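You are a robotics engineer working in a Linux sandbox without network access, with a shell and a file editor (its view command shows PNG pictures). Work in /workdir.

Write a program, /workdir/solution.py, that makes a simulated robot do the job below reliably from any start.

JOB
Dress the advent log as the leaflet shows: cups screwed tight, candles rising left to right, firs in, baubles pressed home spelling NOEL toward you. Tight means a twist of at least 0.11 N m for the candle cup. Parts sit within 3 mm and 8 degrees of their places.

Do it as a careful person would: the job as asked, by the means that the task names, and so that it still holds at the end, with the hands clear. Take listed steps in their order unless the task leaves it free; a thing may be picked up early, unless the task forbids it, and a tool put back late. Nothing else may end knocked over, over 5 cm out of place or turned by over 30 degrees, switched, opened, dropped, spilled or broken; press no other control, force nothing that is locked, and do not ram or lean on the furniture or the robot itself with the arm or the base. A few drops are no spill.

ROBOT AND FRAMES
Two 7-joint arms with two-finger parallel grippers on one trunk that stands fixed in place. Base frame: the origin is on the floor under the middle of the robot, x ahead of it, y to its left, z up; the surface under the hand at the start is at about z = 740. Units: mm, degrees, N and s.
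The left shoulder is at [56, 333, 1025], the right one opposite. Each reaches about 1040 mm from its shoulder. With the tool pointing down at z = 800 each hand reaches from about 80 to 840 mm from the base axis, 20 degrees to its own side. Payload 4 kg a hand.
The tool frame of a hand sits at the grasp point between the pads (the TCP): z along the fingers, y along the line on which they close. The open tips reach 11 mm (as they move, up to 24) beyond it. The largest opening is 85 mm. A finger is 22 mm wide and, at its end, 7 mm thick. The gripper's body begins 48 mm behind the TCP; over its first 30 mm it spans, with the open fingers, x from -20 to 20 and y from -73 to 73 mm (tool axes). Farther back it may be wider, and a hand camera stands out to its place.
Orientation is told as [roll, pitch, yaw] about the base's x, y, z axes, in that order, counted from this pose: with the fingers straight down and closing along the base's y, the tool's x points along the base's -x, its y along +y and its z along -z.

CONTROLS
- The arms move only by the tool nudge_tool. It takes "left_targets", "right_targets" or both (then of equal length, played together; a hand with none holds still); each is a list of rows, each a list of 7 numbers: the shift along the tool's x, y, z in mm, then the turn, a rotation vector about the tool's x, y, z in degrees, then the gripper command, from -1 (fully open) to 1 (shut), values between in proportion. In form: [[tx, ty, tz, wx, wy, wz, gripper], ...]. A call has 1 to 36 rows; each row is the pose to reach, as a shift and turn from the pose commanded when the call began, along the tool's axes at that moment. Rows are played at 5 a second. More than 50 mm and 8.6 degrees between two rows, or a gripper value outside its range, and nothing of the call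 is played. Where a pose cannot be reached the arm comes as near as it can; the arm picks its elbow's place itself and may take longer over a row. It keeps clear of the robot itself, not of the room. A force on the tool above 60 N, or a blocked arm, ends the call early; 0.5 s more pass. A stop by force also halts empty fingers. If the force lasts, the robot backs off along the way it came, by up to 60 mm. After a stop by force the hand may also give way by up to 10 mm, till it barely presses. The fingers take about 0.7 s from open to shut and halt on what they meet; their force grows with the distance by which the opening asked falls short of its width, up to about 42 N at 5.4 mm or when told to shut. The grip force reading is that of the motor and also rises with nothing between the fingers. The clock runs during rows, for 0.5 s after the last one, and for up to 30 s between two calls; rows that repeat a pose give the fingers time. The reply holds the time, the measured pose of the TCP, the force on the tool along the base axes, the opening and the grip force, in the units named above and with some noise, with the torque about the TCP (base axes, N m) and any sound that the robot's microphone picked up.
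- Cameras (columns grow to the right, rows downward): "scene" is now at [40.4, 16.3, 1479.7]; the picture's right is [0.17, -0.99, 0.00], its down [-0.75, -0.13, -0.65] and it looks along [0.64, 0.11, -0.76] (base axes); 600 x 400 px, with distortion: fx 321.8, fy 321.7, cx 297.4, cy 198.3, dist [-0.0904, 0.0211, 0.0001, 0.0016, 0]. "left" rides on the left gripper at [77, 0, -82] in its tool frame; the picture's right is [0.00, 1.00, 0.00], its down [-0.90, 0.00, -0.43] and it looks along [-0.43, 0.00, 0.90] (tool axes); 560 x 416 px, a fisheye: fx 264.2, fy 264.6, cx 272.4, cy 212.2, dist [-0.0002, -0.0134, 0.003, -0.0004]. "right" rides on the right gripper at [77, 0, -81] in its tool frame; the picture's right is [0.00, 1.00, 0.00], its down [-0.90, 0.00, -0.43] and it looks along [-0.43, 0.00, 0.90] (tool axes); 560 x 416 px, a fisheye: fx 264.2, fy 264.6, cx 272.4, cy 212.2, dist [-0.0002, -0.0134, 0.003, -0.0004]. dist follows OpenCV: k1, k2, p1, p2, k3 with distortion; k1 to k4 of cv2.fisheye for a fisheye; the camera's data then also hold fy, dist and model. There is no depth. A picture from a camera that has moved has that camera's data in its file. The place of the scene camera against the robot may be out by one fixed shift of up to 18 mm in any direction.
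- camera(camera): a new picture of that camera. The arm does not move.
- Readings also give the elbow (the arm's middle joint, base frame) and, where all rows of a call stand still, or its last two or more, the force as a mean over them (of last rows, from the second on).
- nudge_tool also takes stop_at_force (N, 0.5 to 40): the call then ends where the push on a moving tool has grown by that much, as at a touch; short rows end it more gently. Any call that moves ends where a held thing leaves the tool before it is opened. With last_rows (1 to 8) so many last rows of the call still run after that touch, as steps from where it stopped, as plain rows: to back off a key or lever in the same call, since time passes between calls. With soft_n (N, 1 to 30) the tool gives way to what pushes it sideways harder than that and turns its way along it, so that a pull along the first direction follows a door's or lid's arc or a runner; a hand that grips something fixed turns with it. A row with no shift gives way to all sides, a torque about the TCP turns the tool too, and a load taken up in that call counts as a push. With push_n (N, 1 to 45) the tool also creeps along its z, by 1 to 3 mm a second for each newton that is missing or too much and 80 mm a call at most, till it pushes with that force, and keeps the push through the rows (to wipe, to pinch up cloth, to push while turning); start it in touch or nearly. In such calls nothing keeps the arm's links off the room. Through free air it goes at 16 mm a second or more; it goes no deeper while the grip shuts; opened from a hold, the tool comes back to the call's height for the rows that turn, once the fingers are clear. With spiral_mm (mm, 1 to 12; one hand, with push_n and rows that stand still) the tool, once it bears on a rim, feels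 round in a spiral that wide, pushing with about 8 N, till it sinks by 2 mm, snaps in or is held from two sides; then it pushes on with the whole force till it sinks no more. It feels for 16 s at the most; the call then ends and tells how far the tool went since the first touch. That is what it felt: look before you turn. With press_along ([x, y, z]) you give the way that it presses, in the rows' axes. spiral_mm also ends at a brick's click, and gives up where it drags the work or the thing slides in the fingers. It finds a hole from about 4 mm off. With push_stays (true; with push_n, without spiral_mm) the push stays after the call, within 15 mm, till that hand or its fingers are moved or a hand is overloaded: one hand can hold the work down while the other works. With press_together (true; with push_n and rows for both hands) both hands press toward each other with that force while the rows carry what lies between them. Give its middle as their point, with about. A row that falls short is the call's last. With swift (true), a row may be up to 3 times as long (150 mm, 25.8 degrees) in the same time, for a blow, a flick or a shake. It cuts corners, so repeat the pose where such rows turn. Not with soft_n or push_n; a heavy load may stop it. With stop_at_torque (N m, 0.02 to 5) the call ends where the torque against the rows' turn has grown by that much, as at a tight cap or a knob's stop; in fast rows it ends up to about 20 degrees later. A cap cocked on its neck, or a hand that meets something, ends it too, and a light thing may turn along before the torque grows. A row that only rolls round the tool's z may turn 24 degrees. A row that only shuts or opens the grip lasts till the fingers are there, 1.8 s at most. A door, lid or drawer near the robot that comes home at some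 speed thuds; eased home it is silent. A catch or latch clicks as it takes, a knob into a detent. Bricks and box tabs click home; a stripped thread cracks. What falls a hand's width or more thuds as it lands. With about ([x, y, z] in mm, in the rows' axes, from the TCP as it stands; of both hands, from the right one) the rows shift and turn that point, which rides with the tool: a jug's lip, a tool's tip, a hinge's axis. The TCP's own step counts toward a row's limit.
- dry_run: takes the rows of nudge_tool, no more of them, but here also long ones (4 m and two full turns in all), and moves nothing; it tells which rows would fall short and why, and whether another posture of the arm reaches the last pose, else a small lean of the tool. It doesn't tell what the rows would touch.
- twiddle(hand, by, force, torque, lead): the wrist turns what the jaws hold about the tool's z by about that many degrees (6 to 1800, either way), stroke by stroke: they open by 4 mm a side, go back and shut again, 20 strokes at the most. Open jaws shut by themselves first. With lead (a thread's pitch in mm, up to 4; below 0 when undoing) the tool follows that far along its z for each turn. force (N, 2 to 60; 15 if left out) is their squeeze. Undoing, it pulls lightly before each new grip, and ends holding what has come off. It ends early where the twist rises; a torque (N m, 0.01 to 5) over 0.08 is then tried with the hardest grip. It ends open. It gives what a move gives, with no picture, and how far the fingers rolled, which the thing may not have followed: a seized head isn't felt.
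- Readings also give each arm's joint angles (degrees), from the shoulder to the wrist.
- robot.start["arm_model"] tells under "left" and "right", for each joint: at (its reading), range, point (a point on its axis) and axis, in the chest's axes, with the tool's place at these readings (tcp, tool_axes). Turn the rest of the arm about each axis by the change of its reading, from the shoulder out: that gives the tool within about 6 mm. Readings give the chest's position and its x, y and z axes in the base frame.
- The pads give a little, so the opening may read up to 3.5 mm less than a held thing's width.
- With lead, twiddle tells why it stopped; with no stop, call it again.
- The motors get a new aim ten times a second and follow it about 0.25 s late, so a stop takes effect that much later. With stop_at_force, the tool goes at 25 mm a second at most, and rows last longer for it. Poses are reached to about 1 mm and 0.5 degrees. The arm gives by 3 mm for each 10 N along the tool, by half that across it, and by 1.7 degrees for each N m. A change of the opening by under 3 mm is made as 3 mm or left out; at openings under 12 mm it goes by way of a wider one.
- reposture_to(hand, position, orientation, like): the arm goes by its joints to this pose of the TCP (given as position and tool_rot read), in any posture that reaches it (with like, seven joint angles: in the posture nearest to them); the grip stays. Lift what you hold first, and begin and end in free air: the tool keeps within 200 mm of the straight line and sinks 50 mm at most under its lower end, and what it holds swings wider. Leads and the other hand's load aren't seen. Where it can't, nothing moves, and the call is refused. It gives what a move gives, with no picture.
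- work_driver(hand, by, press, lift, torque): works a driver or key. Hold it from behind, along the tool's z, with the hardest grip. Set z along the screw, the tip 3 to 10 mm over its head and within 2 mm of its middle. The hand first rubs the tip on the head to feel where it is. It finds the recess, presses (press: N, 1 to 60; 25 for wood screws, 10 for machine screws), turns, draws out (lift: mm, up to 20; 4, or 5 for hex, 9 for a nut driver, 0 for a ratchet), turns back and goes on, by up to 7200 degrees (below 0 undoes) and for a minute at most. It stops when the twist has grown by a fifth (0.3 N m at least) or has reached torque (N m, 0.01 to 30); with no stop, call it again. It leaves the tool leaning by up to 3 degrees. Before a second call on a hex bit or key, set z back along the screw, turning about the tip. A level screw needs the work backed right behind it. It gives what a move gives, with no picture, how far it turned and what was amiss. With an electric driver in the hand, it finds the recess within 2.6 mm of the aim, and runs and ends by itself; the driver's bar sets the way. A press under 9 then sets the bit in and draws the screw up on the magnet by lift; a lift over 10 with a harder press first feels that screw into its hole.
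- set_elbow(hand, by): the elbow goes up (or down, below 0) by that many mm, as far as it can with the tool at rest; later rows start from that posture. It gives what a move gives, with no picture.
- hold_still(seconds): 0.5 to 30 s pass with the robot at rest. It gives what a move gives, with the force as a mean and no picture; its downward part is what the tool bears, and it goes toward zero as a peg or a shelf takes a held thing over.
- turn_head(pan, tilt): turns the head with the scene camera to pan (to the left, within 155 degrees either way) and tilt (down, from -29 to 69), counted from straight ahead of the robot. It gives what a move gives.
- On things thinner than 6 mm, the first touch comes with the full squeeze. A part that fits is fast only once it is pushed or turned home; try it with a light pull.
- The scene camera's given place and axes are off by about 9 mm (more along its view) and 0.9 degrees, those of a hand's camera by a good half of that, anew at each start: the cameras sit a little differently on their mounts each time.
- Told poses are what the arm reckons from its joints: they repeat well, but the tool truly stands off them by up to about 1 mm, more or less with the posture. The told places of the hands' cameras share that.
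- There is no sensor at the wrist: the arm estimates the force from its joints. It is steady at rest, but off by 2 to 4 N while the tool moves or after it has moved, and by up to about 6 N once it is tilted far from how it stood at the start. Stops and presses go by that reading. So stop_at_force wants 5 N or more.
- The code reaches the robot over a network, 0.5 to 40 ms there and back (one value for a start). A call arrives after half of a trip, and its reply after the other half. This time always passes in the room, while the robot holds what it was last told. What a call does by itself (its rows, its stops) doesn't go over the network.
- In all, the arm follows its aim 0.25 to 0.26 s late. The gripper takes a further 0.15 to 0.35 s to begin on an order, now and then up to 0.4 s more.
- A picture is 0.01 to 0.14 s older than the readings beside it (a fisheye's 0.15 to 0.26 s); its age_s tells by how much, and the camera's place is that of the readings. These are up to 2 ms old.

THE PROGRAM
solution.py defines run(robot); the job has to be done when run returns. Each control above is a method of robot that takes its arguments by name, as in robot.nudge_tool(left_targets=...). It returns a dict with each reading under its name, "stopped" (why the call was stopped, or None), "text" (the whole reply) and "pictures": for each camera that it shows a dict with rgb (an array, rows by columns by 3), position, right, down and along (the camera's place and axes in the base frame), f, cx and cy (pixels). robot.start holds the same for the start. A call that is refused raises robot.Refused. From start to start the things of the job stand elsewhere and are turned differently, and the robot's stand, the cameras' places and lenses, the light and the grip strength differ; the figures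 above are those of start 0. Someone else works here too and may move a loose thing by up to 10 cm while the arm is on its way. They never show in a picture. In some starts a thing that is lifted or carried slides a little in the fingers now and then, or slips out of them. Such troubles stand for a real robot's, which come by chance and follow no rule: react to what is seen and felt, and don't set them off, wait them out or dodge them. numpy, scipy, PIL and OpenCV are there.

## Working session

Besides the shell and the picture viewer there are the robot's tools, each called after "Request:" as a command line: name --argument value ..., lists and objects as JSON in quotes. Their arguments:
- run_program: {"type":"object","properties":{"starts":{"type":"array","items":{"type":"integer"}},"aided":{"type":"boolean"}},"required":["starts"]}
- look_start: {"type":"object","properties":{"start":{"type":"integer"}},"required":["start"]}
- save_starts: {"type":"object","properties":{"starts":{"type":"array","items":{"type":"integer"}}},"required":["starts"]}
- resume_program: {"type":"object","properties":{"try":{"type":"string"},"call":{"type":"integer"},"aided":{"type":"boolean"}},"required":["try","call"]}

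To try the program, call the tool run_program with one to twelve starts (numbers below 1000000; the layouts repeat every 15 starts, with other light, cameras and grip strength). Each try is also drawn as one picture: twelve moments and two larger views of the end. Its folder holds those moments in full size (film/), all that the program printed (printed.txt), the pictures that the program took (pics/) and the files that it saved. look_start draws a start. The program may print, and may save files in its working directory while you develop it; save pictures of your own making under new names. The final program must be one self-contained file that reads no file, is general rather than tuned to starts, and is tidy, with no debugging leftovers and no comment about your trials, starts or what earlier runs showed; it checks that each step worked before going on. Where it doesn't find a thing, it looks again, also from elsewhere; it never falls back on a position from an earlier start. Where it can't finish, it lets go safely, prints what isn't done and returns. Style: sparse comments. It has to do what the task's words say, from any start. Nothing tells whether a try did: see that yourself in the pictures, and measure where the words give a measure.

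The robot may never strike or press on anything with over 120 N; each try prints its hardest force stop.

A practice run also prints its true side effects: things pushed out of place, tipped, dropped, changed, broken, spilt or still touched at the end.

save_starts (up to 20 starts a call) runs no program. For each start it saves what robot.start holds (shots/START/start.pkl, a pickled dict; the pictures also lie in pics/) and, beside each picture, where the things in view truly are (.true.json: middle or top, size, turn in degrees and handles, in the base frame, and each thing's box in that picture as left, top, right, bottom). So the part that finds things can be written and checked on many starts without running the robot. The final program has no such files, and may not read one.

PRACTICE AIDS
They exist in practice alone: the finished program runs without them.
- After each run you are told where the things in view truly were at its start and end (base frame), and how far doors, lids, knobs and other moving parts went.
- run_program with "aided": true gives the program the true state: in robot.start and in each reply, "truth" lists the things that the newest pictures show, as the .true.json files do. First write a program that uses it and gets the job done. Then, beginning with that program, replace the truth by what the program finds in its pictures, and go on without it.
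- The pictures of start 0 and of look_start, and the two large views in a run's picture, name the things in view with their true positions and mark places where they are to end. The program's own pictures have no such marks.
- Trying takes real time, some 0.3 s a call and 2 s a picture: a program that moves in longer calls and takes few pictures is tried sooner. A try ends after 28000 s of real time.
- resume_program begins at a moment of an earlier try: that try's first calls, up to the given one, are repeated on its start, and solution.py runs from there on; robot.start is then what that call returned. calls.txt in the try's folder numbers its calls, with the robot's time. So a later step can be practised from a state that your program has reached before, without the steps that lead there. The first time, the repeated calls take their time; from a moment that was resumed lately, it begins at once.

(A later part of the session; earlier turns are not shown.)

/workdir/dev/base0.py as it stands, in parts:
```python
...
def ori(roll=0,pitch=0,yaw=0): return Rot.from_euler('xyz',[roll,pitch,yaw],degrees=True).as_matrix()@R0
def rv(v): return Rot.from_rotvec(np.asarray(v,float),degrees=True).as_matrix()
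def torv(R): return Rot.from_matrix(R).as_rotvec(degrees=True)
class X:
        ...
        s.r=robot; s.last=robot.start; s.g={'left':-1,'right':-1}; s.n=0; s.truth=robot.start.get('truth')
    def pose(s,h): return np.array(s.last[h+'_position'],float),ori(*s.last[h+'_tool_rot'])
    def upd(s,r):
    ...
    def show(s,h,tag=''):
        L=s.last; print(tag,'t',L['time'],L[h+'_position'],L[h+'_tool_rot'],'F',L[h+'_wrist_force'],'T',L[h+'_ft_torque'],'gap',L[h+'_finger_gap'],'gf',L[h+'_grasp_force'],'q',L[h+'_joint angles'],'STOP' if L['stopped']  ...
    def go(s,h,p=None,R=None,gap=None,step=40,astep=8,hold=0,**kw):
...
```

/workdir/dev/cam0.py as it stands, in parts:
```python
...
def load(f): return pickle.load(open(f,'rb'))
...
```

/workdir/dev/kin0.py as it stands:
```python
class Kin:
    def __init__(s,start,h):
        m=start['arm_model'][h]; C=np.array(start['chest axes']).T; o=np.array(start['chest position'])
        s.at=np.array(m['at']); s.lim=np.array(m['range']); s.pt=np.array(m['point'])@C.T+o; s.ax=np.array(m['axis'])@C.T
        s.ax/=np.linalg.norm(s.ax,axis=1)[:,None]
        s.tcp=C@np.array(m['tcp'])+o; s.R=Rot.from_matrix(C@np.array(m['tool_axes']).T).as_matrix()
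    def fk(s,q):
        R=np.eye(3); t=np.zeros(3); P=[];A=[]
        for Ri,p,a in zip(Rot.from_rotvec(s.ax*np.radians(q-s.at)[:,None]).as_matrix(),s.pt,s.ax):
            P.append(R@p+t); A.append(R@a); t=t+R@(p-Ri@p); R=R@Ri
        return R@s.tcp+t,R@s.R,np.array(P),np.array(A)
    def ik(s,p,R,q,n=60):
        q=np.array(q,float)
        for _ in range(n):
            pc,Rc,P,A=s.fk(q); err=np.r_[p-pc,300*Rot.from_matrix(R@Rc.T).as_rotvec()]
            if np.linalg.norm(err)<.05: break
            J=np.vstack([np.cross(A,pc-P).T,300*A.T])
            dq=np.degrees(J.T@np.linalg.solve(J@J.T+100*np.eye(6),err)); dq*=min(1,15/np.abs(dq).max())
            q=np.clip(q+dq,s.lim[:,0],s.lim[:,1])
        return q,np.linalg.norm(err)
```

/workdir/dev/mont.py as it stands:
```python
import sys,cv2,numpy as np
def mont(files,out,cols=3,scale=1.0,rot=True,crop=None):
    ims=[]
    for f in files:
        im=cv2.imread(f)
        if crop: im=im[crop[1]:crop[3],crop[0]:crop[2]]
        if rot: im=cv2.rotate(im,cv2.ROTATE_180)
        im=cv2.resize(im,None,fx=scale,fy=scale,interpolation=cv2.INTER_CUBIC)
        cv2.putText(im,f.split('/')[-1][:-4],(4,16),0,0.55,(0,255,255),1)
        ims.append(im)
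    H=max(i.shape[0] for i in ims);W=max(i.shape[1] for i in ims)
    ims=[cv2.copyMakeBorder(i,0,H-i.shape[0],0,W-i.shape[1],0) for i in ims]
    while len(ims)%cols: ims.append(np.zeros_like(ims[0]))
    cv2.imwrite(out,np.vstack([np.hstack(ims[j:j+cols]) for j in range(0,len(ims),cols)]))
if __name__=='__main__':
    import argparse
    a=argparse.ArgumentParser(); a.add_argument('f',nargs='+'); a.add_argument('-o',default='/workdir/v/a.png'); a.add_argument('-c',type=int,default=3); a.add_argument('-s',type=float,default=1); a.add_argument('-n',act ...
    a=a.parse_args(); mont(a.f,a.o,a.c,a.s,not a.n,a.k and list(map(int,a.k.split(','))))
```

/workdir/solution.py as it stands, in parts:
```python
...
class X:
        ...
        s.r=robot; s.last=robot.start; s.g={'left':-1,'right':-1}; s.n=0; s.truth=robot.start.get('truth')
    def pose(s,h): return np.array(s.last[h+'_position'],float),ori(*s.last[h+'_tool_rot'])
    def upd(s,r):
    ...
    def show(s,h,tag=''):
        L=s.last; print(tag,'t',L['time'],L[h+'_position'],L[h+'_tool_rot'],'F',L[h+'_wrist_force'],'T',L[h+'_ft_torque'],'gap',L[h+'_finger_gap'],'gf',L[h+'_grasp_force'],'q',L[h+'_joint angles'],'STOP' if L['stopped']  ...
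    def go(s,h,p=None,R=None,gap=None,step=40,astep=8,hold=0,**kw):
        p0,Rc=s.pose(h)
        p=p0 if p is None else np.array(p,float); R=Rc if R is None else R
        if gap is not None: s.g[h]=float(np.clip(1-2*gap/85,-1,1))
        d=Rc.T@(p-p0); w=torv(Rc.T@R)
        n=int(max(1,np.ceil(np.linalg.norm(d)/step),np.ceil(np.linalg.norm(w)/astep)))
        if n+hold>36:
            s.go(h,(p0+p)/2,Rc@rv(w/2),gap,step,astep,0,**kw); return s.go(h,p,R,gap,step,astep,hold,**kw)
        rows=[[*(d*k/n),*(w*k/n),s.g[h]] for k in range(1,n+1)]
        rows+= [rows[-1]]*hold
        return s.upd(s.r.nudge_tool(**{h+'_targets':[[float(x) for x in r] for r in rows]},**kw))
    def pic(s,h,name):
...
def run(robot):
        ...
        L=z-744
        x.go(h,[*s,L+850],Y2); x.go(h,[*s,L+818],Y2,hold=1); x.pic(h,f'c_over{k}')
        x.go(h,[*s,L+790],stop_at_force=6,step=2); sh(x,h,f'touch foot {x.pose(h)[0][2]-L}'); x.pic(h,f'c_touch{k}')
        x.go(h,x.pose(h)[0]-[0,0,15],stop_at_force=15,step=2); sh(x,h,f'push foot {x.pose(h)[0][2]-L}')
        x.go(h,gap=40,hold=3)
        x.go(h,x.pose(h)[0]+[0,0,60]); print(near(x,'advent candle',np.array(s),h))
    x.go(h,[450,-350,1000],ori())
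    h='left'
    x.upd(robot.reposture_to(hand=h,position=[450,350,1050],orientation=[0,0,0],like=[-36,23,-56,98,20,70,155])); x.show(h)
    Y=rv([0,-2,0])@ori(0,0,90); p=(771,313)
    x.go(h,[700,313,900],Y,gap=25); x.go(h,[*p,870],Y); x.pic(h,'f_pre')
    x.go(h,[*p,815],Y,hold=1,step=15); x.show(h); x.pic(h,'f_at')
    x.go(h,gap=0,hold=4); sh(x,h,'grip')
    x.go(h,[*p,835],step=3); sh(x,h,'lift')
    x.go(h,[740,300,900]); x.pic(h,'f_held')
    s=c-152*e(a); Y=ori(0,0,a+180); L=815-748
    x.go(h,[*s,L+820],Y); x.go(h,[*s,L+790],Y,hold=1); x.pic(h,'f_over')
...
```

```bash
cd /workdir/runs/008_start0; python3 /workdir/dev/mont.py ../007_start0/over0.png c_pre0.png c_over0.png c_touch0.png f_pre.png f_at.png f_over.png b_pre.png b_over.png -c 3 -s 1.75 -k 110,100,440,380
```

```text
(no output)
```

View /workdir/v/a.png

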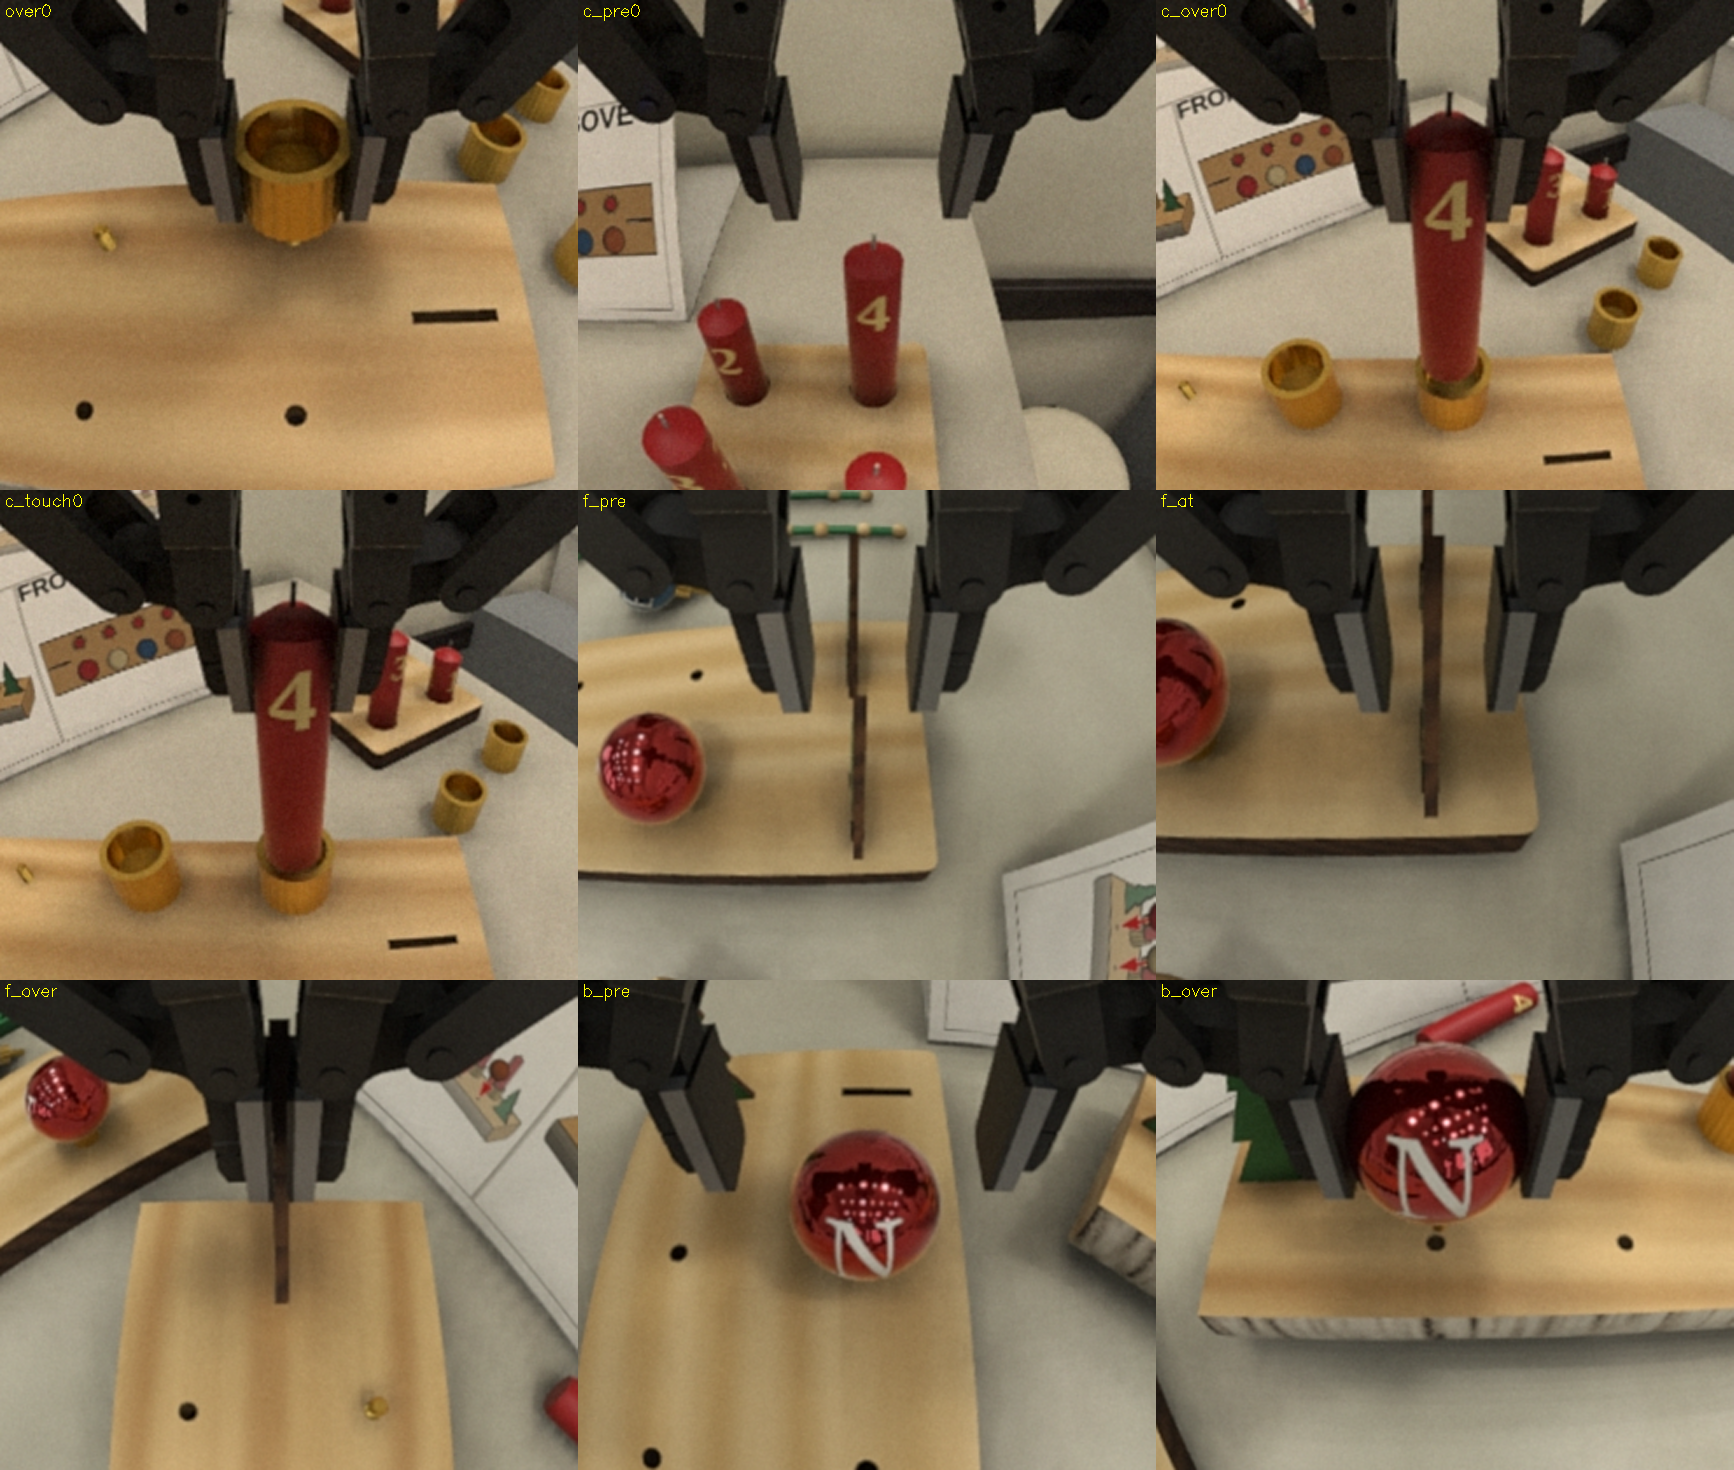

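```bash
cd /workdir/dev && grep -n reposture -B1 ../runs/008_start0/calls.txt; cat > p1_geo.py <<'E'
"""Dresses the advent log: cups, candles, firs and baubles, in the order of the leaflet.

Units are mm, degrees and N. Poses are a point and a rotation matrix in the base frame.
"""
import heapq
import itertools

import cv2
import numpy as np
from scipy import ndimage
from scipy.optimize import least_squares
from scipy.spatial.transform import Rotation

UP = np.array([0.0, 0.0, 1.0])
DOWNWARD = np.diag([-1.0, 1.0, -1.0])


class Trouble(Exception):
    """A step did not work out."""


# ---------------------------------------------------------------- geometry

def vec(*values):
    return np.array(values, float)


def norm(v):
    return np.linalg.norm(v, axis=-1)


def unit(v):
    v = np.asarray(v, float)
    return v / np.maximum(norm(v), 1e-9)[..., None]


def wrap(angle):
    return (angle + 180.0) % 360.0 - 180.0


def heading(angle):
    a = np.radians(angle)
    return np.stack([np.cos(a), np.sin(a), np.zeros_like(a)], -1)


def azimuth(v):
    return np.degrees(np.arctan2(v[..., 1], v[..., 0]))


def angle_between(a, b):
    return np.degrees(np.arccos(np.clip(np.sum(unit(a) * unit(b), -1), -1, 1)))


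def turn(rotvec):
    return Rotation.from_rotvec(rotvec, degrees=True).as_matrix()


def rotvec_of(R):
    return Rotation.from_matrix(R).as_rotvec(degrees=True)


def turn_onto(a, b):
    """The shortest turn that takes direction a to direction b."""
    return turn(unit(np.cross(a, b)) * angle_between(a, b))


def tool(yaw, lean=0.0, roll=0.0):
    """Fingers down; a positive lean brings the wrist over to the camera's side."""
    return turn([0, 0, yaw]) @ turn([0, -lean, 0]) @ turn([roll, 0, 0]) @ DOWNWARD


def yaw_of(R):
    return wrap(azimuth(R[:, 1]) - 90.0)


def at_height(p, z):
    return vec(p[0], p[1], z)


def across(axis):
    """Two unit vectors square to an axis."""
    a = unit(np.cross(axis, UP if abs(axis[2]) < 0.9 else vec(1, 0, 0)))
    return a, np.cross(axis, a)
E
cat > p2_arm.py <<'E'


# ---------------------------------------------------------------- arms

MAX_GAP = 85.0
WRIST = 309.5
STRETCH = 722.0


def tip_reach(gap):
    """How far the fingertips stand beyond the TCP."""
    return float(np.interp(gap, [0, 22, 30, 45, 60, 71, 85], [24, 24, 23.5, 21.7, 18.8, 15.8, 11]))


class Chain:
    """The kinematics of one arm."""

    def __init__(self, start, name):
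        model = start['arm_model'][name]
        axes, origin = np.array(start['chest axes']).T, np.array(start['chest position'])
        self.zero = np.array(model['at'])
        self.limits = np.array(model['range'])
        self.points = np.array(model['point']) @ axes.T + origin
        self.axes = unit(np.array(model['axis']) @ axes.T)
        self.tcp = axes @ model['tcp'] + origin
        self.R = Rotation.from_matrix(axes @ np.array(model['tool_axes']).T).as_matrix()
        self.shoulder = at_height(self.points[0], self.points[1][2])

    def forward(self, q):
        R, t, points, axes = np.eye(3), np.zeros(3), [], []
        for step, p, a in zip(turn(self.axes * (q - self.zero)[:, None]), self.points, self.axes):
            points.append(R @ p + t)
            axes.append(R @ a)
            t, R = t + R @ (p - step @ p), R @ step
        return R @ self.tcp + t, R @ self.R, np.array(points), np.array(axes)

    def inverse(self, p, R, q):
        """Joint angles near q for a pose, with the last joint left unlimited; None if there are none."""
        q = np.array(q, float)
        for _ in range(60):
            here, facing, points, axes = self.forward(q)
            error = np.r_[p - here, 300 * np.radians(rotvec_of(R @ facing.T))]
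            if norm(error) < 0.5:
                return q
            J = np.vstack([np.cross(axes, here - points).T, 300 * axes.T])
            step = np.degrees(J.T @ np.linalg.solve(J @ J.T + 200 * np.eye(6), error))
            q += step * min(1.0, 20 / np.abs(step).max())
            q[:6] = np.clip(q[:6], self.limits[:6, 0] + 3, self.limits[:6, 1] - 3)
        return None

    def stretch(self, p, R):
        return norm(p - WRIST * R[:, 2] - self.shoulder)


class Arm:
    def __init__(self, link, name):
        self.link, self.name = link, name
        self.side = 1.0 if name == 'left' else -1.0
        self.chain = Chain(link.robot.start, name)
        self.aim = self.pose()
        self.opening = MAX_GAP

    def read(self, key):
        return np.array(self.link.state[f'{self.name}_{key}'], float)

    def pose(self):
        R = Rotation.from_euler('xyz', self.read('tool_rot'), degrees=True).as_matrix() @ DOWNWARD
        return self.read('position'), R

    @property
    def gap(self):
        return float(self.read('finger_gap'))

    def posture(self, p, R):
        """Elbow-up joint angles for a pose, well within the limits; None if it is out of reach."""
        if not 330 < self.chain.stretch(p, R) < STRETCH + 8:
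            return None
        out = -self.side * azimuth(p - WRIST * R[:, 2] - self.chain.shoulder)
        spin = self.side * (azimuth(p - self.chain.shoulder) - yaw_of(R)) + 180
        for swivel in (30, 55, 5, -25):
            q = self.chain.inverse(p, R, [out - 0.6 * swivel, 45, -swivel, 80, 0.7 * swivel, 65, spin - 0.4 * swivel])
            if q is not None and abs(wrap(q[6])) < 168 and q[5] > 8 and abs(q[4]) < 120:
                return np.r_[q[:6], wrap(q[6])]
        return None

    def reaches(self, p, R):
        return self.posture(p, R) is not None

    def rows(self, poses, step, spin_step):
        """Rows of shift and turn that run through the poses."""
        p0, R0 = self.aim
        grip = float(np.clip(1 - 2 * self.opening / MAX_GAP, -1, 1))
        rows, (a, A) = [], self.aim
        for b, B in poses:
            w = rotvec_of(A.T @ B)
            count = int(max(1, np.ceil(norm(b - a) / step), np.ceil(norm(w) / spin_step)))
            for share in np.arange(1, count + 1) / count:
                rows.append((a + share * (b - a), A @ turn(share * w)))
            a, A = b, B
        return rows, grip

    def play(self, poses, step=45.0, spin_step=8.2, rest=1, **options):
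        """Runs through the poses; True if nothing stopped the arm."""
        rows, grip = self.rows(poses, step, spin_step)
        rows += [rows[-1]] * rest
        while rows:
            p0, R0 = self.aim
            count = next((i for i, (_, R) in enumerate(rows[:36]) if norm(rotvec_of(R0.T @ R)) > 170), 36)
            part, rows = rows[:count], rows[count:]
            targets = [[*map(float, R0.T @ (p - p0)), *map(float, rotvec_of(R0.T @ R)), grip] for p, R in part]
            reply = self.link.call('nudge_tool', **{f'{self.name}_targets': targets}, **options)
            if reply['stopped'] or 'push_n' in options:
                self.aim = self.pose()
                return not reply['stopped']
            self.aim = part[-1]
        (p, R), (here, facing) = self.aim, self.pose()
        share = 1.0 if self.off(p, R) > 4 else 0.25
        self.aim = p + share * (here - p), R @ turn(share * rotvec_of(R.T @ facing))
        return True

    def off(self, p, R):
        here, facing = self.pose()
        return max(norm(here - p), 2 * norm(rotvec_of(facing.T @ R)))

    def move(self, p, R=None, **options):
        return self.play([(np.array(p, float), self.aim[1] if R is None else R)], **options)

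    def shift(self, by, **options):
        return self.move(self.aim[0] + by, **options)

    def settle(self, p, R, within=1.2):
        """Takes out what is left of the distance to a pose."""
        for _ in range(2):
            here, facing = self.pose()
            if self.off(p, R) < within:
                break
            self.move(self.aim[0] + p - here, R @ facing.T @ self.aim[1])

    def open_to(self, gap):
        self.opening = gap
        self.play([self.aim], rest=1 + int(abs(self.gap - gap) > 25))

    def travel(self, p, R, height, rest=2):
        """Goes up to the height, across, and down to the pose, turning the wrist the way that it can."""
        q = self.posture(p, R)
        if q is None:
            raise Trouble(f'the {self.name} arm cannot reach {np.round(p)}')
        a, A = self.aim
        now = self.read('joint angles')
        spin = wrap(yaw_of(R) - yaw_of(A))
        swing = wrap(azimuth(p - self.chain.shoulder) - azimuth(a - self.chain.shoulder))
        spin += 360 * round((swing - spin - self.side * (q[6] - now[6])) / 360)
        tilt = rotvec_of(A.T @ turn([0, 0, -spin]) @ R)
        start, end = at_height(a, max(a[2], height)), at_height(p, max(p[2], height))
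        count = int(max(1, np.ceil(norm(end - start) / 44), np.ceil((abs(spin) + norm(tilt)) / 8)))
        poses = []
        for share in np.arange(count + 1) / count:
            facing = turn([0, 0, share * spin]) @ A @ turn(share * tilt)
            poses.append((self.within_reach(start + share * (end - start), facing), facing))
        if not self.play(poses[int(norm(start - a) < 1):] + [(p, R)], rest=rest):
            raise Trouble(f'the {self.name} arm was stopped: {self.link.state["stopped"]}')
        if self.off(p, R) > 6:
            self.reposture(self.within_reach(at_height(p, max(p[2], height + 70)), R), R)
            self.move(p, R, rest=rest)
        self.settle(p, R, 2.5)
        if self.off(p, R) > 6:
            raise Trouble(f'the {self.name} arm fell short of {np.round(p)}')

    def within_reach(self, p, R):
        inward = unit(at_height(self.chain.shoulder - p, 0))
        while self.chain.stretch(p, R) > STRETCH + 6 and norm((self.chain.shoulder - p)[:2]) > 300:
            p = p + 3 * inward
        return p

    def reposture(self, p, R):
        here, facing = self.aim
        if here[2] < p[2] - 20:
            self.move(self.within_reach(at_height(here, p[2]), facing))
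        q = self.posture(p, R)
        angles = Rotation.from_matrix(R @ DOWNWARD).as_euler('xyz', degrees=True)
        options = {} if q is None else {'like': q.tolist()}
        self.link.call('reposture_to', hand=self.name, position=p.tolist(), orientation=angles.tolist(), **options)
        self.aim = self.pose()


class Link:
    """The robot and its newest readings."""

    def __init__(self, robot):
        self.robot, self.state = robot, dict(robot.start)

    def call(self, control, **arguments):
        try:
            reply = getattr(self.robot, control)(**arguments)
        except self.robot.Refused as refusal:
            raise Trouble(f'{control} was refused: {refusal}')
        self.state.update(reply)
        return reply
E
cat > d1.py <<'E'

import pickle, time
def run(robot):
    link=Link(robot); L,Rr=Arm(link,'left'),Arm(link,'right'); out={}; T={}
    for t in robot.start['truth']: T[(t['name'],tuple(t['centre']))]=t
    def pic(a,name):
        r=link.call('camera',camera=a if a=='scene' else a.name)
        P=dict(r['pictures'][a if a=='scene' else a.name]); P['truth']=r['truth']
        if a!='scene': P['tcp']=a.pose(); P['gap']=a.gap; P['hand']=a.name; P['q']=a.read('joint angles')
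        for t in r['truth']: T.setdefault((t['name'],tuple(t['centre'])),t)
        out[name]=P
    def th(n): return [t for k,t in T.items() if k[0]==n]
    def view(a,target,dist,R,name,h=930):
        p=np.array(target,float)-R@vec(-.43,0,.903)*dist-R@vec(77,0,-82)
        try:
            a.travel(p,R,h); pic(a,name)
        except Trouble as e: print(name,e)
    t0=time.time()
    for a in (L,Rr):
        a.travel(vec(400,a.side*300,1050),tool(0,10),1000); pic(a,'sv_'+a.name)
    print('t',link.state['time'],L.read('joint angles'),Rr.read('joint angles'))
    for a in (L,Rr): a.travel(vec(330,a.side*480,1050),tool(a.side*60,0),1000)
    pic('scene','scene')
    C=at_height(th('birch log')[0]['centre'],785)
    for a in (L,Rr):
        az=azimuth(C-a.chain.shoulder)
        for i,(dy,lean,dist,roll) in enumerate(((20,15,300,0),(20,38,200,0),(55,15,230,-15),(80,20,210,-20),(45,25,260,15))):
            view(a,C,dist,tool(az+a.side*dy,lean,a.side*roll),f'cal_{a.name}{i}')
        if a is L:
            for i,t in enumerate(th('letter bauble')):
                c=vec(*t['centre'])
                if t['tilt']>10:
                    view(a,c,190,tool(azimuth(c-a.chain.shoulder)+25,0 if c[0]<650 else 10),f'bau{i}a',880)
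                    view(a,c,150,tool(t['yaw']-180,-20),f'bau{i}b',880)
                else: view(a,c,150,tool(t['yaw']+90,20),f'bau{i}s',880)
            f=th('flat fir'); c=np.mean([t['centre'] for t in f],0)
            view(a,c-vec(90,0,30),240,tool(f[0]['yaw']+90,15),'rack',900)
            view(a,f[0]['centre'],170,tool(f[0]['yaw']+90,30),'fir',900)
        else:
            for i,t in enumerate(th('candle cup')[:2]):
                c=vec(*t['centre']); view(a,c,150,tool(azimuth(c-a.chain.shoulder)-25-50*i,0),f'cup{i}',880)
            f=th('advent candle'); c=np.mean([t['centre'] for t in f],0)
            view(a,c,230,tool(f[0]['yaw']+90,25),'crack',900)
            view(a,c+[0,0,10],170,tool(f[0]['yaw']+90,25),'crack2',900)
        a.travel(vec(330,a.side*480,1050),tool(a.side*60,0),1000)
    out['T']=list(T.values())
    pickle.dump(out,open('data.pkl','wb'))
    print('t',link.state['time'],'real',time.time()-t0)
E
cat p1_geo.py p2_arm.py d1.py > ../solution.py
```

```text
78-78 284.3 s nudge_tool
79:79 300.8 s reposture_to
```

Request:
run_program --starts '[16,19,20,28]' --aided true

```text
start 16: the program crashed; ended at 0 s after 0 calls; force stops 0; side effects: none; picture: runs/009_start16/film.png
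truly, at the start (base frame, mm): birch log middle [716.0, -80.0, 768.0], turned -92.0 degrees; advent candle middle [710.0, -416.0, 775.0], turned -82.0 degrees; advent candle middle [764.0, -344.0, 783.0], turned -82.0 degrees; advent candle middle [701.0, -353.0, 790.0], turned -82.0 degrees; advent candle middle [773.0, -407.0, 798.0], turned -82.0 degrees; flat fir middle [765.0, 281.0, 794.0], turned -89.0 degrees; flat fir middle [767.0, 201.0, 794.0], turned -89.0 degrees; candle cup middle [493.0, -261.0, 754.0], turned 17.0 degrees; letter bauble middle [685.0, 204.0, 779.0], turned -89.0 degrees; candle cup middle [531.0, -410.0, 754.0], turned -36.0 degrees; letter bauble middle [399.0, 130.0, 757.0], turned -76.0 degrees; candle cup middle [581.0, -208.0, 754.0], turned 107.0 degrees; letter bauble middle [618.0, 319.0, 765.0], turned 132.0 degrees; candle cup middle [627.0, -311.0, 754.0], turned -89.0 degrees; letter bauble middle [513.0, 71.0, 757.0], turned -101.0 degrees; pick rack middle [684.0, 239.0, 750.0], turned -89.0 degrees
truly, at the end (base frame, mm): birch log middle [716.0, -80.0, 768.0], turned -92.0 degrees; advent candle middle [710.0, -416.0, 775.0], turned -82.0 degrees; advent candle middle [764.0, -344.0, 783.0], turned -82.0 degrees; advent candle middle [701.0, -353.0, 790.0], turned -82.0 degrees; advent candle middle [773.0, -407.0, 798.0], turned -82.0 degrees; flat fir middle [765.0, 281.0, 794.0], turned -89.0 degrees; flat fir middle [767.0, 201.0, 794.0], turned -89.0 degrees; candle cup middle [493.0, -261.0, 754.0], turned 17.0 degrees; letter bauble middle [685.0, 204.0, 779.0], turned -89.0 degrees; candle cup middle [531.0, -410.0, 754.0], turned -36.0 degrees; letter bauble middle [399.0, 130.0, 757.0], turned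 -76.0 degrees; candle cup middle [581.0, -208.0, 754.0], turned 107.0 degrees; letter bauble middle [618.0, 319.0, 765.0], turned 132.0 degrees; candle cup middle [627.0, -311.0, 754.0], turned -89.0 degrees; letter bauble middle [513.0, 71.0, 757.0], turned -101.0 degrees; pick rack middle [684.0, 239.0, 750.0], turned -89.0 degrees
Traceback (most recent call last):
  File "solution.py", line 301, in run
    a.travel(vec(400,a.side*300,1050),tool(0,10),1000); pic(a,'sv_'+a.name)
    ~~~~~~~~^^^^^^^^^^^^^^^^^^^^^^^^^^^^^^^^^^^^^^^^^^
  File "solution.py", line 230, in travel
    raise Trouble(f'the {self.name} arm cannot reach {np.round(p)}')
<run_path>.Trouble: the left arm cannot reach [ 400.  300. 1050.]

start 19: the program crashed; ended at 0 s after 0 calls; force stops 0; side effects: none; picture: runs/009_start19/film.png
truly, at the start (base frame, mm): birch log middle [697.0, -65.0, 768.0], turned -104.0 degrees; advent candle middle [750.0, -374.0, 775.0], turned -117.0 degrees; advent candle middle [837.0, -346.0, 783.0], turned -117.0 degrees; advent candle middle [780.0, -317.0, 790.0], turned -117.0 degrees; advent candle middle [807.0, -403.0, 798.0], turned -117.0 degrees; flat fir middle [747.0, 255.0, 794.0], turned -90.0 degrees; flat fir middle [747.0, 175.0, 794.0], turned -90.0 degrees; candle cup middle [539.0, -175.0, 754.0], turned 180.0 degrees; letter bauble middle [665.0, 180.0, 779.0], turned -90.0 degrees; candle cup middle [546.0, -433.0, 754.0], turned -32.0 degrees; letter bauble middle [489.0, 329.0, 757.0], turned 75.0 degrees; candle cup middle [613.0, -365.0, 754.0], turned -116.0 degrees; letter bauble middle [665.0, 250.0, 779.0], turned -90.0 degrees; candle cup middle [605.0, -308.0, 754.0], turned -107.0 degrees; letter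 bauble middle [379.0, 156.0, 757.0], turned 100.0 degrees; pick rack middle [665.0, 215.0, 750.0], turned -90.0 degrees
truly, at the end (base frame, mm): birch log middle [697.0, -65.0, 768.0], turned -104.0 degrees; advent candle middle [750.0, -374.0, 775.0], turned -117.0 degrees; advent candle middle [837.0, -346.0, 783.0], turned -117.0 degrees; advent candle middle [780.0, -317.0, 790.0], turned -117.0 degrees; advent candle middle [807.0, -403.0, 798.0], turned -117.0 degrees; flat fir middle [747.0, 255.0, 794.0], turned -90.0 degrees; flat fir middle [747.0, 175.0, 794.0], turned -90.0 degrees; candle cup middle [539.0, -175.0, 754.0], turned 180.0 degrees; letter bauble middle [665.0, 180.0, 779.0], turned -90.0 degrees; candle cup middle [546.0, -433.0, 754.0], turned -32.0 degrees; letter bauble middle [489.0, 329.0, 757.0], turned 75.0 degrees; candle cup middle [613.0, -365.0, 754.0], turned -116.0 degrees; letter bauble middle [665.0, 250.0, 779.0], turned -90.0 degrees; candle cup middle [605.0, -308.0, 754.0], turned -107.0 degrees; letter bauble middle [379.0, 156.0, 757.0], turned 100.0 degrees; pick rack middle [665.0, 215.0, 750.0], turned -90.0 degrees
Traceback (most recent call last):
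  File "solution.py", line 301, in run
    a.travel(vec(400,a.side*300,1050),tool(0,10),1000); pic(a,'sv_'+a.name)
    ~~~~~~~~^^^^^^^^^^^^^^^^^^^^^^^^^^^^^^^^^^^^^^^^^^
  File "solution.py", line 230, in travel
    raise Trouble(f'the {self.name} arm cannot reach {np.round(p)}')
<run_path>.Trouble: the left arm cannot reach [ 400.  300. 1050.]

start 20: the program crashed; ended at 0 s after 0 calls; force stops 0; side effects: none; picture: runs/009_start20/film.png
truly, at the start (base frame, mm): birch log middle [702.0, -83.0, 768.0], turned 104.0 degrees; advent candle middle [707.0, -401.0, 775.0], turned -80.0 degrees; advent candle middle [759.0, -327.0, 783.0], turned -80.0 degrees; advent candle middle [696.0, -338.0, 790.0], turned -80.0 degrees; advent candle middle [770.0, -390.0, 798.0], turned -80.0 degrees; flat fir middle [752.0, 251.0, 794.0], turned -91.0 degrees; flat fir middle [751.0, 171.0, 794.0], turned -91.0 degrees; candle cup middle [551.0, -186.0, 754.0], turned 163.0 degrees; letter bauble middle [669.0, 177.0, 779.0], turned -91.0 degrees; candle cup middle [422.0, -327.0, 754.0], turned 60.0 degrees; letter bauble middle [472.0, 312.0, 757.0], turned 94.0 degrees; candle cup middle [545.0, -293.0, 754.0], turned -106.0 degrees; letter bauble middle [626.0, 303.0, 763.0], turned 125.0 degrees; candle cup middle [606.0, -353.0, 754.0], turned -103.0 degrees; letter bauble middle [485.0, 131.0, 757.0], turned 108.0 degrees; pick rack middle [669.0, 212.0, 750.0], turned -91.0 degrees
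truly, at the end (base frame, mm): birch log middle [702.0, -83.0, 768.0], turned 104.0 degrees; advent candle middle [707.0, -401.0, 775.0], turned -80.0 degrees; advent candle middle [759.0, -327.0, 783.0], turned -80.0 degrees; advent candle middle [696.0, -338.0, 790.0], turned -80.0 degrees; advent candle middle [770.0, -390.0, 798.0], turned -80.0 degrees; flat fir middle [752.0, 251.0, 794.0], turned -91.0 degrees; flat fir middle [751.0, 171.0, 794.0], turned -91.0 degrees; candle cup middle [551.0, -186.0, 754.0], turned 163.0 degrees; letter bauble middle [669.0, 177.0, 779.0], turned -91.0 degrees; candle cup middle [422.0, -327.0, 754.0], turned 60.0 degrees; letter bauble middle [472.0, 312.0, 757.0], turned 94.0 degrees; candle cup middle [545.0, -293.0, 754.0], turned -106.0 degrees; letter bauble middle [626.0, 303.0, 763.0], turned 125.0 degrees; candle cup middle [606.0, -353.0, 754.0], turned -103.0 degrees; letter bauble middle [485.0, 131.0, 757.0], turned 108.0 degrees; pick rack middle [669.0, 212.0, 750.0], turned -91.0 degrees
Traceback (most recent call last):
  File "solution.py", line 301, in run
    a.travel(vec(400,a.side*300,1050),tool(0,10),1000); pic(a,'sv_'+a.name)
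    ~~~~~~~~^^^^^^^^^^^^^^^^^^^^^^^^^^^^^^^^^^^^^^^^^^
  File "solution.py", line 230, in travel
    raise Trouble(f'the {self.name} arm cannot reach {np.round(p)}')
<run_path>.Trouble: the left arm cannot reach [ 400.  300. 1050.]

start 28: the program crashed; ended at 0 s after 0 calls; force stops 0; side effects: none; picture: runs/009_start28/film.png
truly, at the start (base frame, mm): birch log middle [671.0, 16.0, 768.0], turned -90.0 degrees; advent candle middle [725.0, -298.0, 775.0], turned -93.0 degrees; advent candle middle [793.0, -238.0, 783.0], turned -93.0 degrees; advent candle middle [729.0, -234.0, 790.0], turned -93.0 degrees; advent candle middle [789.0, -302.0, 798.0], turned -93.0 degrees; flat fir middle [750.0, 328.0, 794.0], turned -94.0 degrees; flat fir middle [744.0, 248.0, 794.0], turned -94.0 degrees; candle cup middle [474.0, -128.0, 754.0], turned 84.0 degrees; letter bauble middle [662.0, 259.0, 779.0], turned -94.0 degrees; candle cup middle [657.0, -342.0, 754.0], turned -90.0 degrees; letter bauble middle [571.0, 388.0, 765.0], turned 72.0 degrees; candle cup middle [621.0, -227.0, 754.0], turned 34.0 degrees; letter bauble middle [670.0, 419.0, 757.0], turned -24.0 degrees; candle cup middle [551.0, -315.0, 754.0], turned -173.0 degrees; letter bauble middle [554.0, 218.0, 765.0], turned -117.0 degrees; pick rack middle [665.0, 294.0, 750.0], turned -94.0 degrees
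truly, at the end (base frame, mm): birch log middle [671.0, 16.0, 768.0], turned -90.0 degrees; advent candle middle [725.0, -298.0, 775.0], turned -93.0 degrees; advent candle middle [793.0, -238.0, 783.0], turned -93.0 degrees; advent candle middle [729.0, -234.0, 790.0], turned -93.0 degrees; advent candle middle [789.0, -302.0, 798.0], turned -93.0 degrees; flat fir middle [750.0, 328.0, 794.0], turned -94.0 degrees; flat fir middle [744.0, 248.0, 794.0], turned -94.0 degrees; candle cup middle [474.0, -128.0, 754.0], turned 84.0 degrees; letter bauble middle [662.0, 259.0, 779.0], turned -94.0 degrees; candle cup middle [657.0, -342.0, 754.0], turned -90.0 degrees; letter bauble middle [571.0, 388.0, 765.0], turned 72.0 degrees; candle cup middle [621.0, -227.0, 754.0], turned 34.0 degrees; letter bauble middle [670.0, 419.0, 757.0], turned -24.0 degrees; candle cup middle [551.0, -315.0, 754.0], turned -173.0 degrees; letter bauble middle [554.0, 218.0, 765.0], turned -117.0 degrees; pick rack middle [665.0, 294.0, 750.0], turned -94.0 degrees
Traceback (most recent call last):
  File "solution.py", line 301, in run
    a.travel(vec(400,a.side*300,1050),tool(0,10),1000); pic(a,'sv_'+a.name)
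    ~~~~~~~~^^^^^^^^^^^^^^^^^^^^^^^^^^^^^^^^^^^^^^^^^^
  File "solution.py", line 230, in travel
    raise Trouble(f'the {self.name} arm cannot reach {np.round(p)}')
<run_path>.Trouble: the left arm cannot reach [ 400.  300. 1050.]
```

```bash
cd /workdir/dev && python3 - <<'E'
s=open('p2_arm.py').read()
a=s.index('class Chain:'); b=s.index('class Arm:')
s=s[:a]+s[b:]
s=s.replace("WRIST = 309.5\n","UPPER_ARM, FOREARM, WRIST = 420.8, 314.3, 309.5\n")
s=s.replace("""        self.chain = Chain(link.robot.start, name)
""","""        joints = np.array(link.state['arm_model'][name]['point']) @ np.array(link.state['chest axes'])
        self.shoulder = at_height(joints[0], joints[1][2]) + link.state['chest position']
""")
a=s.index('    def posture(self'); b=s.index('    def reaches(')
s=s[:a]+'''    def stretch(self, p, R):
        return norm(p - WRIST * R[:, 2] - self.shoulder)

    def posture(self, p, R):
        """Elbow-up joint angles for a pose, well within their limits; None if there are none."""
        span = p - WRIST * R[:, 2] - self.shoulder
        length, along = norm(span), unit(span)
        if not 270 < length < STRETCH + 9:
            return None
        ahead = (UPPER_ARM ** 2 - FOREARM ** 2 + length ** 2) / (2 * length)
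        left = unit(np.cross(UP, along))
        for swivel in np.radians([35, 55, 15, -5, -25]):
            out = np.cos(swivel) * np.cross(along, left) + np.sin(swivel) * self.side * left
            upper = unit(ahead * along + np.sqrt(UPPER_ARM ** 2 - ahead ** 2) * out)
            fore = unit(span - UPPER_ARM * upper)
            hinges = np.cross(UP, upper), np.cross(upper, fore), np.cross(fore, R[:, 2])
            q = vec(-self.side * azimuth(upper), angle_between(UP, upper),
                    self.side * signed_angle(hinges[0], hinges[1], upper), angle_between(upper, fore),
                    self.side * signed_angle(hinges[1], hinges[2], fore), angle_between(fore, R[:, 2]),
                    self.side * signed_angle(hinges[2], -R[:, 1], R[:, 2]))
            if abs(q[4]) < 125 and 10 < q[5] < 113 and abs(q[6]) < 170:
                return q
        return None

'''+s[b:]
s=s.replace('self.chain.','self.')
open('p2_arm.py','w').write(s)
s=open('p1_geo.py').read()
s=s.replace('''def turn(rotvec)''','''def signed_angle(a, b, axis):
    return np.degrees(np.arctan2(np.cross(a, b) @ axis, a @ b - (a @ axis) * (b @ axis)))


def turn(rotvec)''')
open('p1_geo.py','w').write(s)
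E
cat > mock.py <<'E'
import pickle, json, sys, numpy as np, runpy
from scipy.spatial.transform import Rotation as Rot
exec(open('/workdir/dev/base0.py').read().split('class X')[0]); exec(open('/workdir/dev/kin0.py').read())
class Mock:
    class Refused(Exception): pass
    def __init__(s,n):
        s.start=pickle.load(open(f'/workdir/shots/{n}/start.pkl','rb'))
        T={}
        for c in ('scene','left','right'):
            for t in json.load(open(f'/workdir/shots/{n}/pics/000_{c}.true.json'))['things']: T[(t['name'],tuple(t['centre']))]=t
        s.start['truth']=list(T.values()); s.st=dict(s.start); s.t=0; s.short=0; s.rep=0
        s.K={h:Kin(s.start,h) for h in('left','right')}; s.q={h:s.K[h].at.copy() for h in s.K}; s.cmd={h:s.K[h].fk(s.q[h])[:2] for h in s.K}
    def out(s):
        for h in s.K:
            p,R,_,_=s.K[h].fk(s.q[h]); s.st[h+'_position']=p.tolist(); s.st[h+'_tool_rot']=Rot.from_matrix(R@R0).as_euler('xyz',degrees=True).tolist(); s.st[h+'_joint angles']=s.q[h].round(1).tolist()
        s.st['time']=s.t; return dict(s.st)
    def nudge_tool(s,**k):
        for h in s.K:
            if h+'_targets' in k:
                rows=np.array(k[h+'_targets']); assert len(rows)<=36; p0,Ra=s.cmd[h]; prev=np.zeros(7)
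                for r in rows:
                    assert np.linalg.norm(r[:3]-prev[:3])<=50 and np.linalg.norm(torv(rv(prev[3:6]).T@rv(r[3:6])))<=8.6; prev=r
                    p,R=p0+Ra@r[:3],Ra@rv(r[3:6]); s.q[h],e=s.K[h].ik(p,R,s.q[h],40)
                s.cmd[h]=(p,R); s.t+=.2*len(rows)+.5; s.st[h+'_finger_gap']=(1-r[6])*42.5
                if e>3: s.short+=1; print('  mock short',h,p.round(),round(e),s.q[h].round())
        return s.out()
    def reposture_to(s,hand,position,orientation,like=None):
        s.rep+=1; s.q[hand],e=s.K[hand].ik(np.array(position),ori(*orientation),like); s.cmd[hand]=(np.array(position),ori(*orientation)); print('  mock reposture',np.round(like),s.q[hand].round()); return s.out()
    def camera(s,camera): return s.out()
if __name__=='__main__':
    import os; os.chdir('/tmp'); run=runpy.run_path('/workdir/solution.py')['run']
    for n in map(int,sys.argv[1:]): print('==',n); run(Mock(n))
E
cat p1_geo.py p2_arm.py d1.py > ../solution.py; python3 mock.py 1 4 5 13 2>&1 | tail -50
```

```text
== 1
t 3.4000000000000004 [-19.3  -1.2 -24.3 107.9   0.4  63.2 174.9] [-74.5  17.9 -98.3 107.   23.5  67.6 149.7]
Traceback (most recent call last):
  File "/workdir/dev/mock.py", line 32, in <module>
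    for n in map(int,sys.argv[1:]): print('==',n); run(Mock(n))
                                                   ~~~^^^^^^^^^
  File "/workdir/solution.py", line 284, in run
    az=azimuth(C-a.chain.shoulder)
                 ^^^^^^^
AttributeError: 'Arm' object has no attribute 'chain'
```

```bash
cd /workdir/dev && sed -i 's/a\.chain\./a./g' d1.py && cat p1_geo.py p2_arm.py d1.py > ../solution.py; python3 mock.py 1 4 5 13 2>&1 | tail -50
```

```text
== 1
t 3.4000000000000004 [-19.3  -1.2 -24.3 107.9   0.4  63.2 174.9] [-74.5  17.9 -98.3 107.   23.5  67.6 149.7]
cal_left4 the left arm cannot reach [ 633. -140.  904.]
t 101.60000000000002 real 0.27915358543395996
== 4
t 3.6 [ -8.5  -1.4 -13.7 108.1   0.6  63.3 174.6] [ -67.3   29.2 -104.7  107.1   35.6   75.   134.9]
cal_left4 the left arm cannot reach [ 615. -125.  904.]
t 92.30000000000003 real 0.2723827362060547
== 5
t 3.8000000000000003 [-3.260e+01 -1.100e+00 -3.710e+01  1.076e+02  1.000e-01  6.320e+01
  1.750e+02] [-85.7   3.7 -93.2 107.1   5.6  63.3 170.7]
cal_left4 the left arm cannot reach [ 619. -142.  904.]
t 120.80000000000003 real 0.35359907150268555
== 13
t 13.2 [-24.2  -1.2 -29.  107.9   0.3  63.2 175. ] [-25.5  -1.1 -30.2 107.7   0.3  63.3 175. ]
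t 110.3 real 0.33801770210266113
```

```bash
cd /workdir/dev && sed -i 's/(45,25,260,15)/(35,33,250,12)/' d1.py && cat p1_geo.py p2_arm.py d1.py > ../solution.py; python3 mock.py 1 4 5 13 2>&1 | grep -v '^t\|^ '
```

```text
== 1
== 4
== 5
== 13
```

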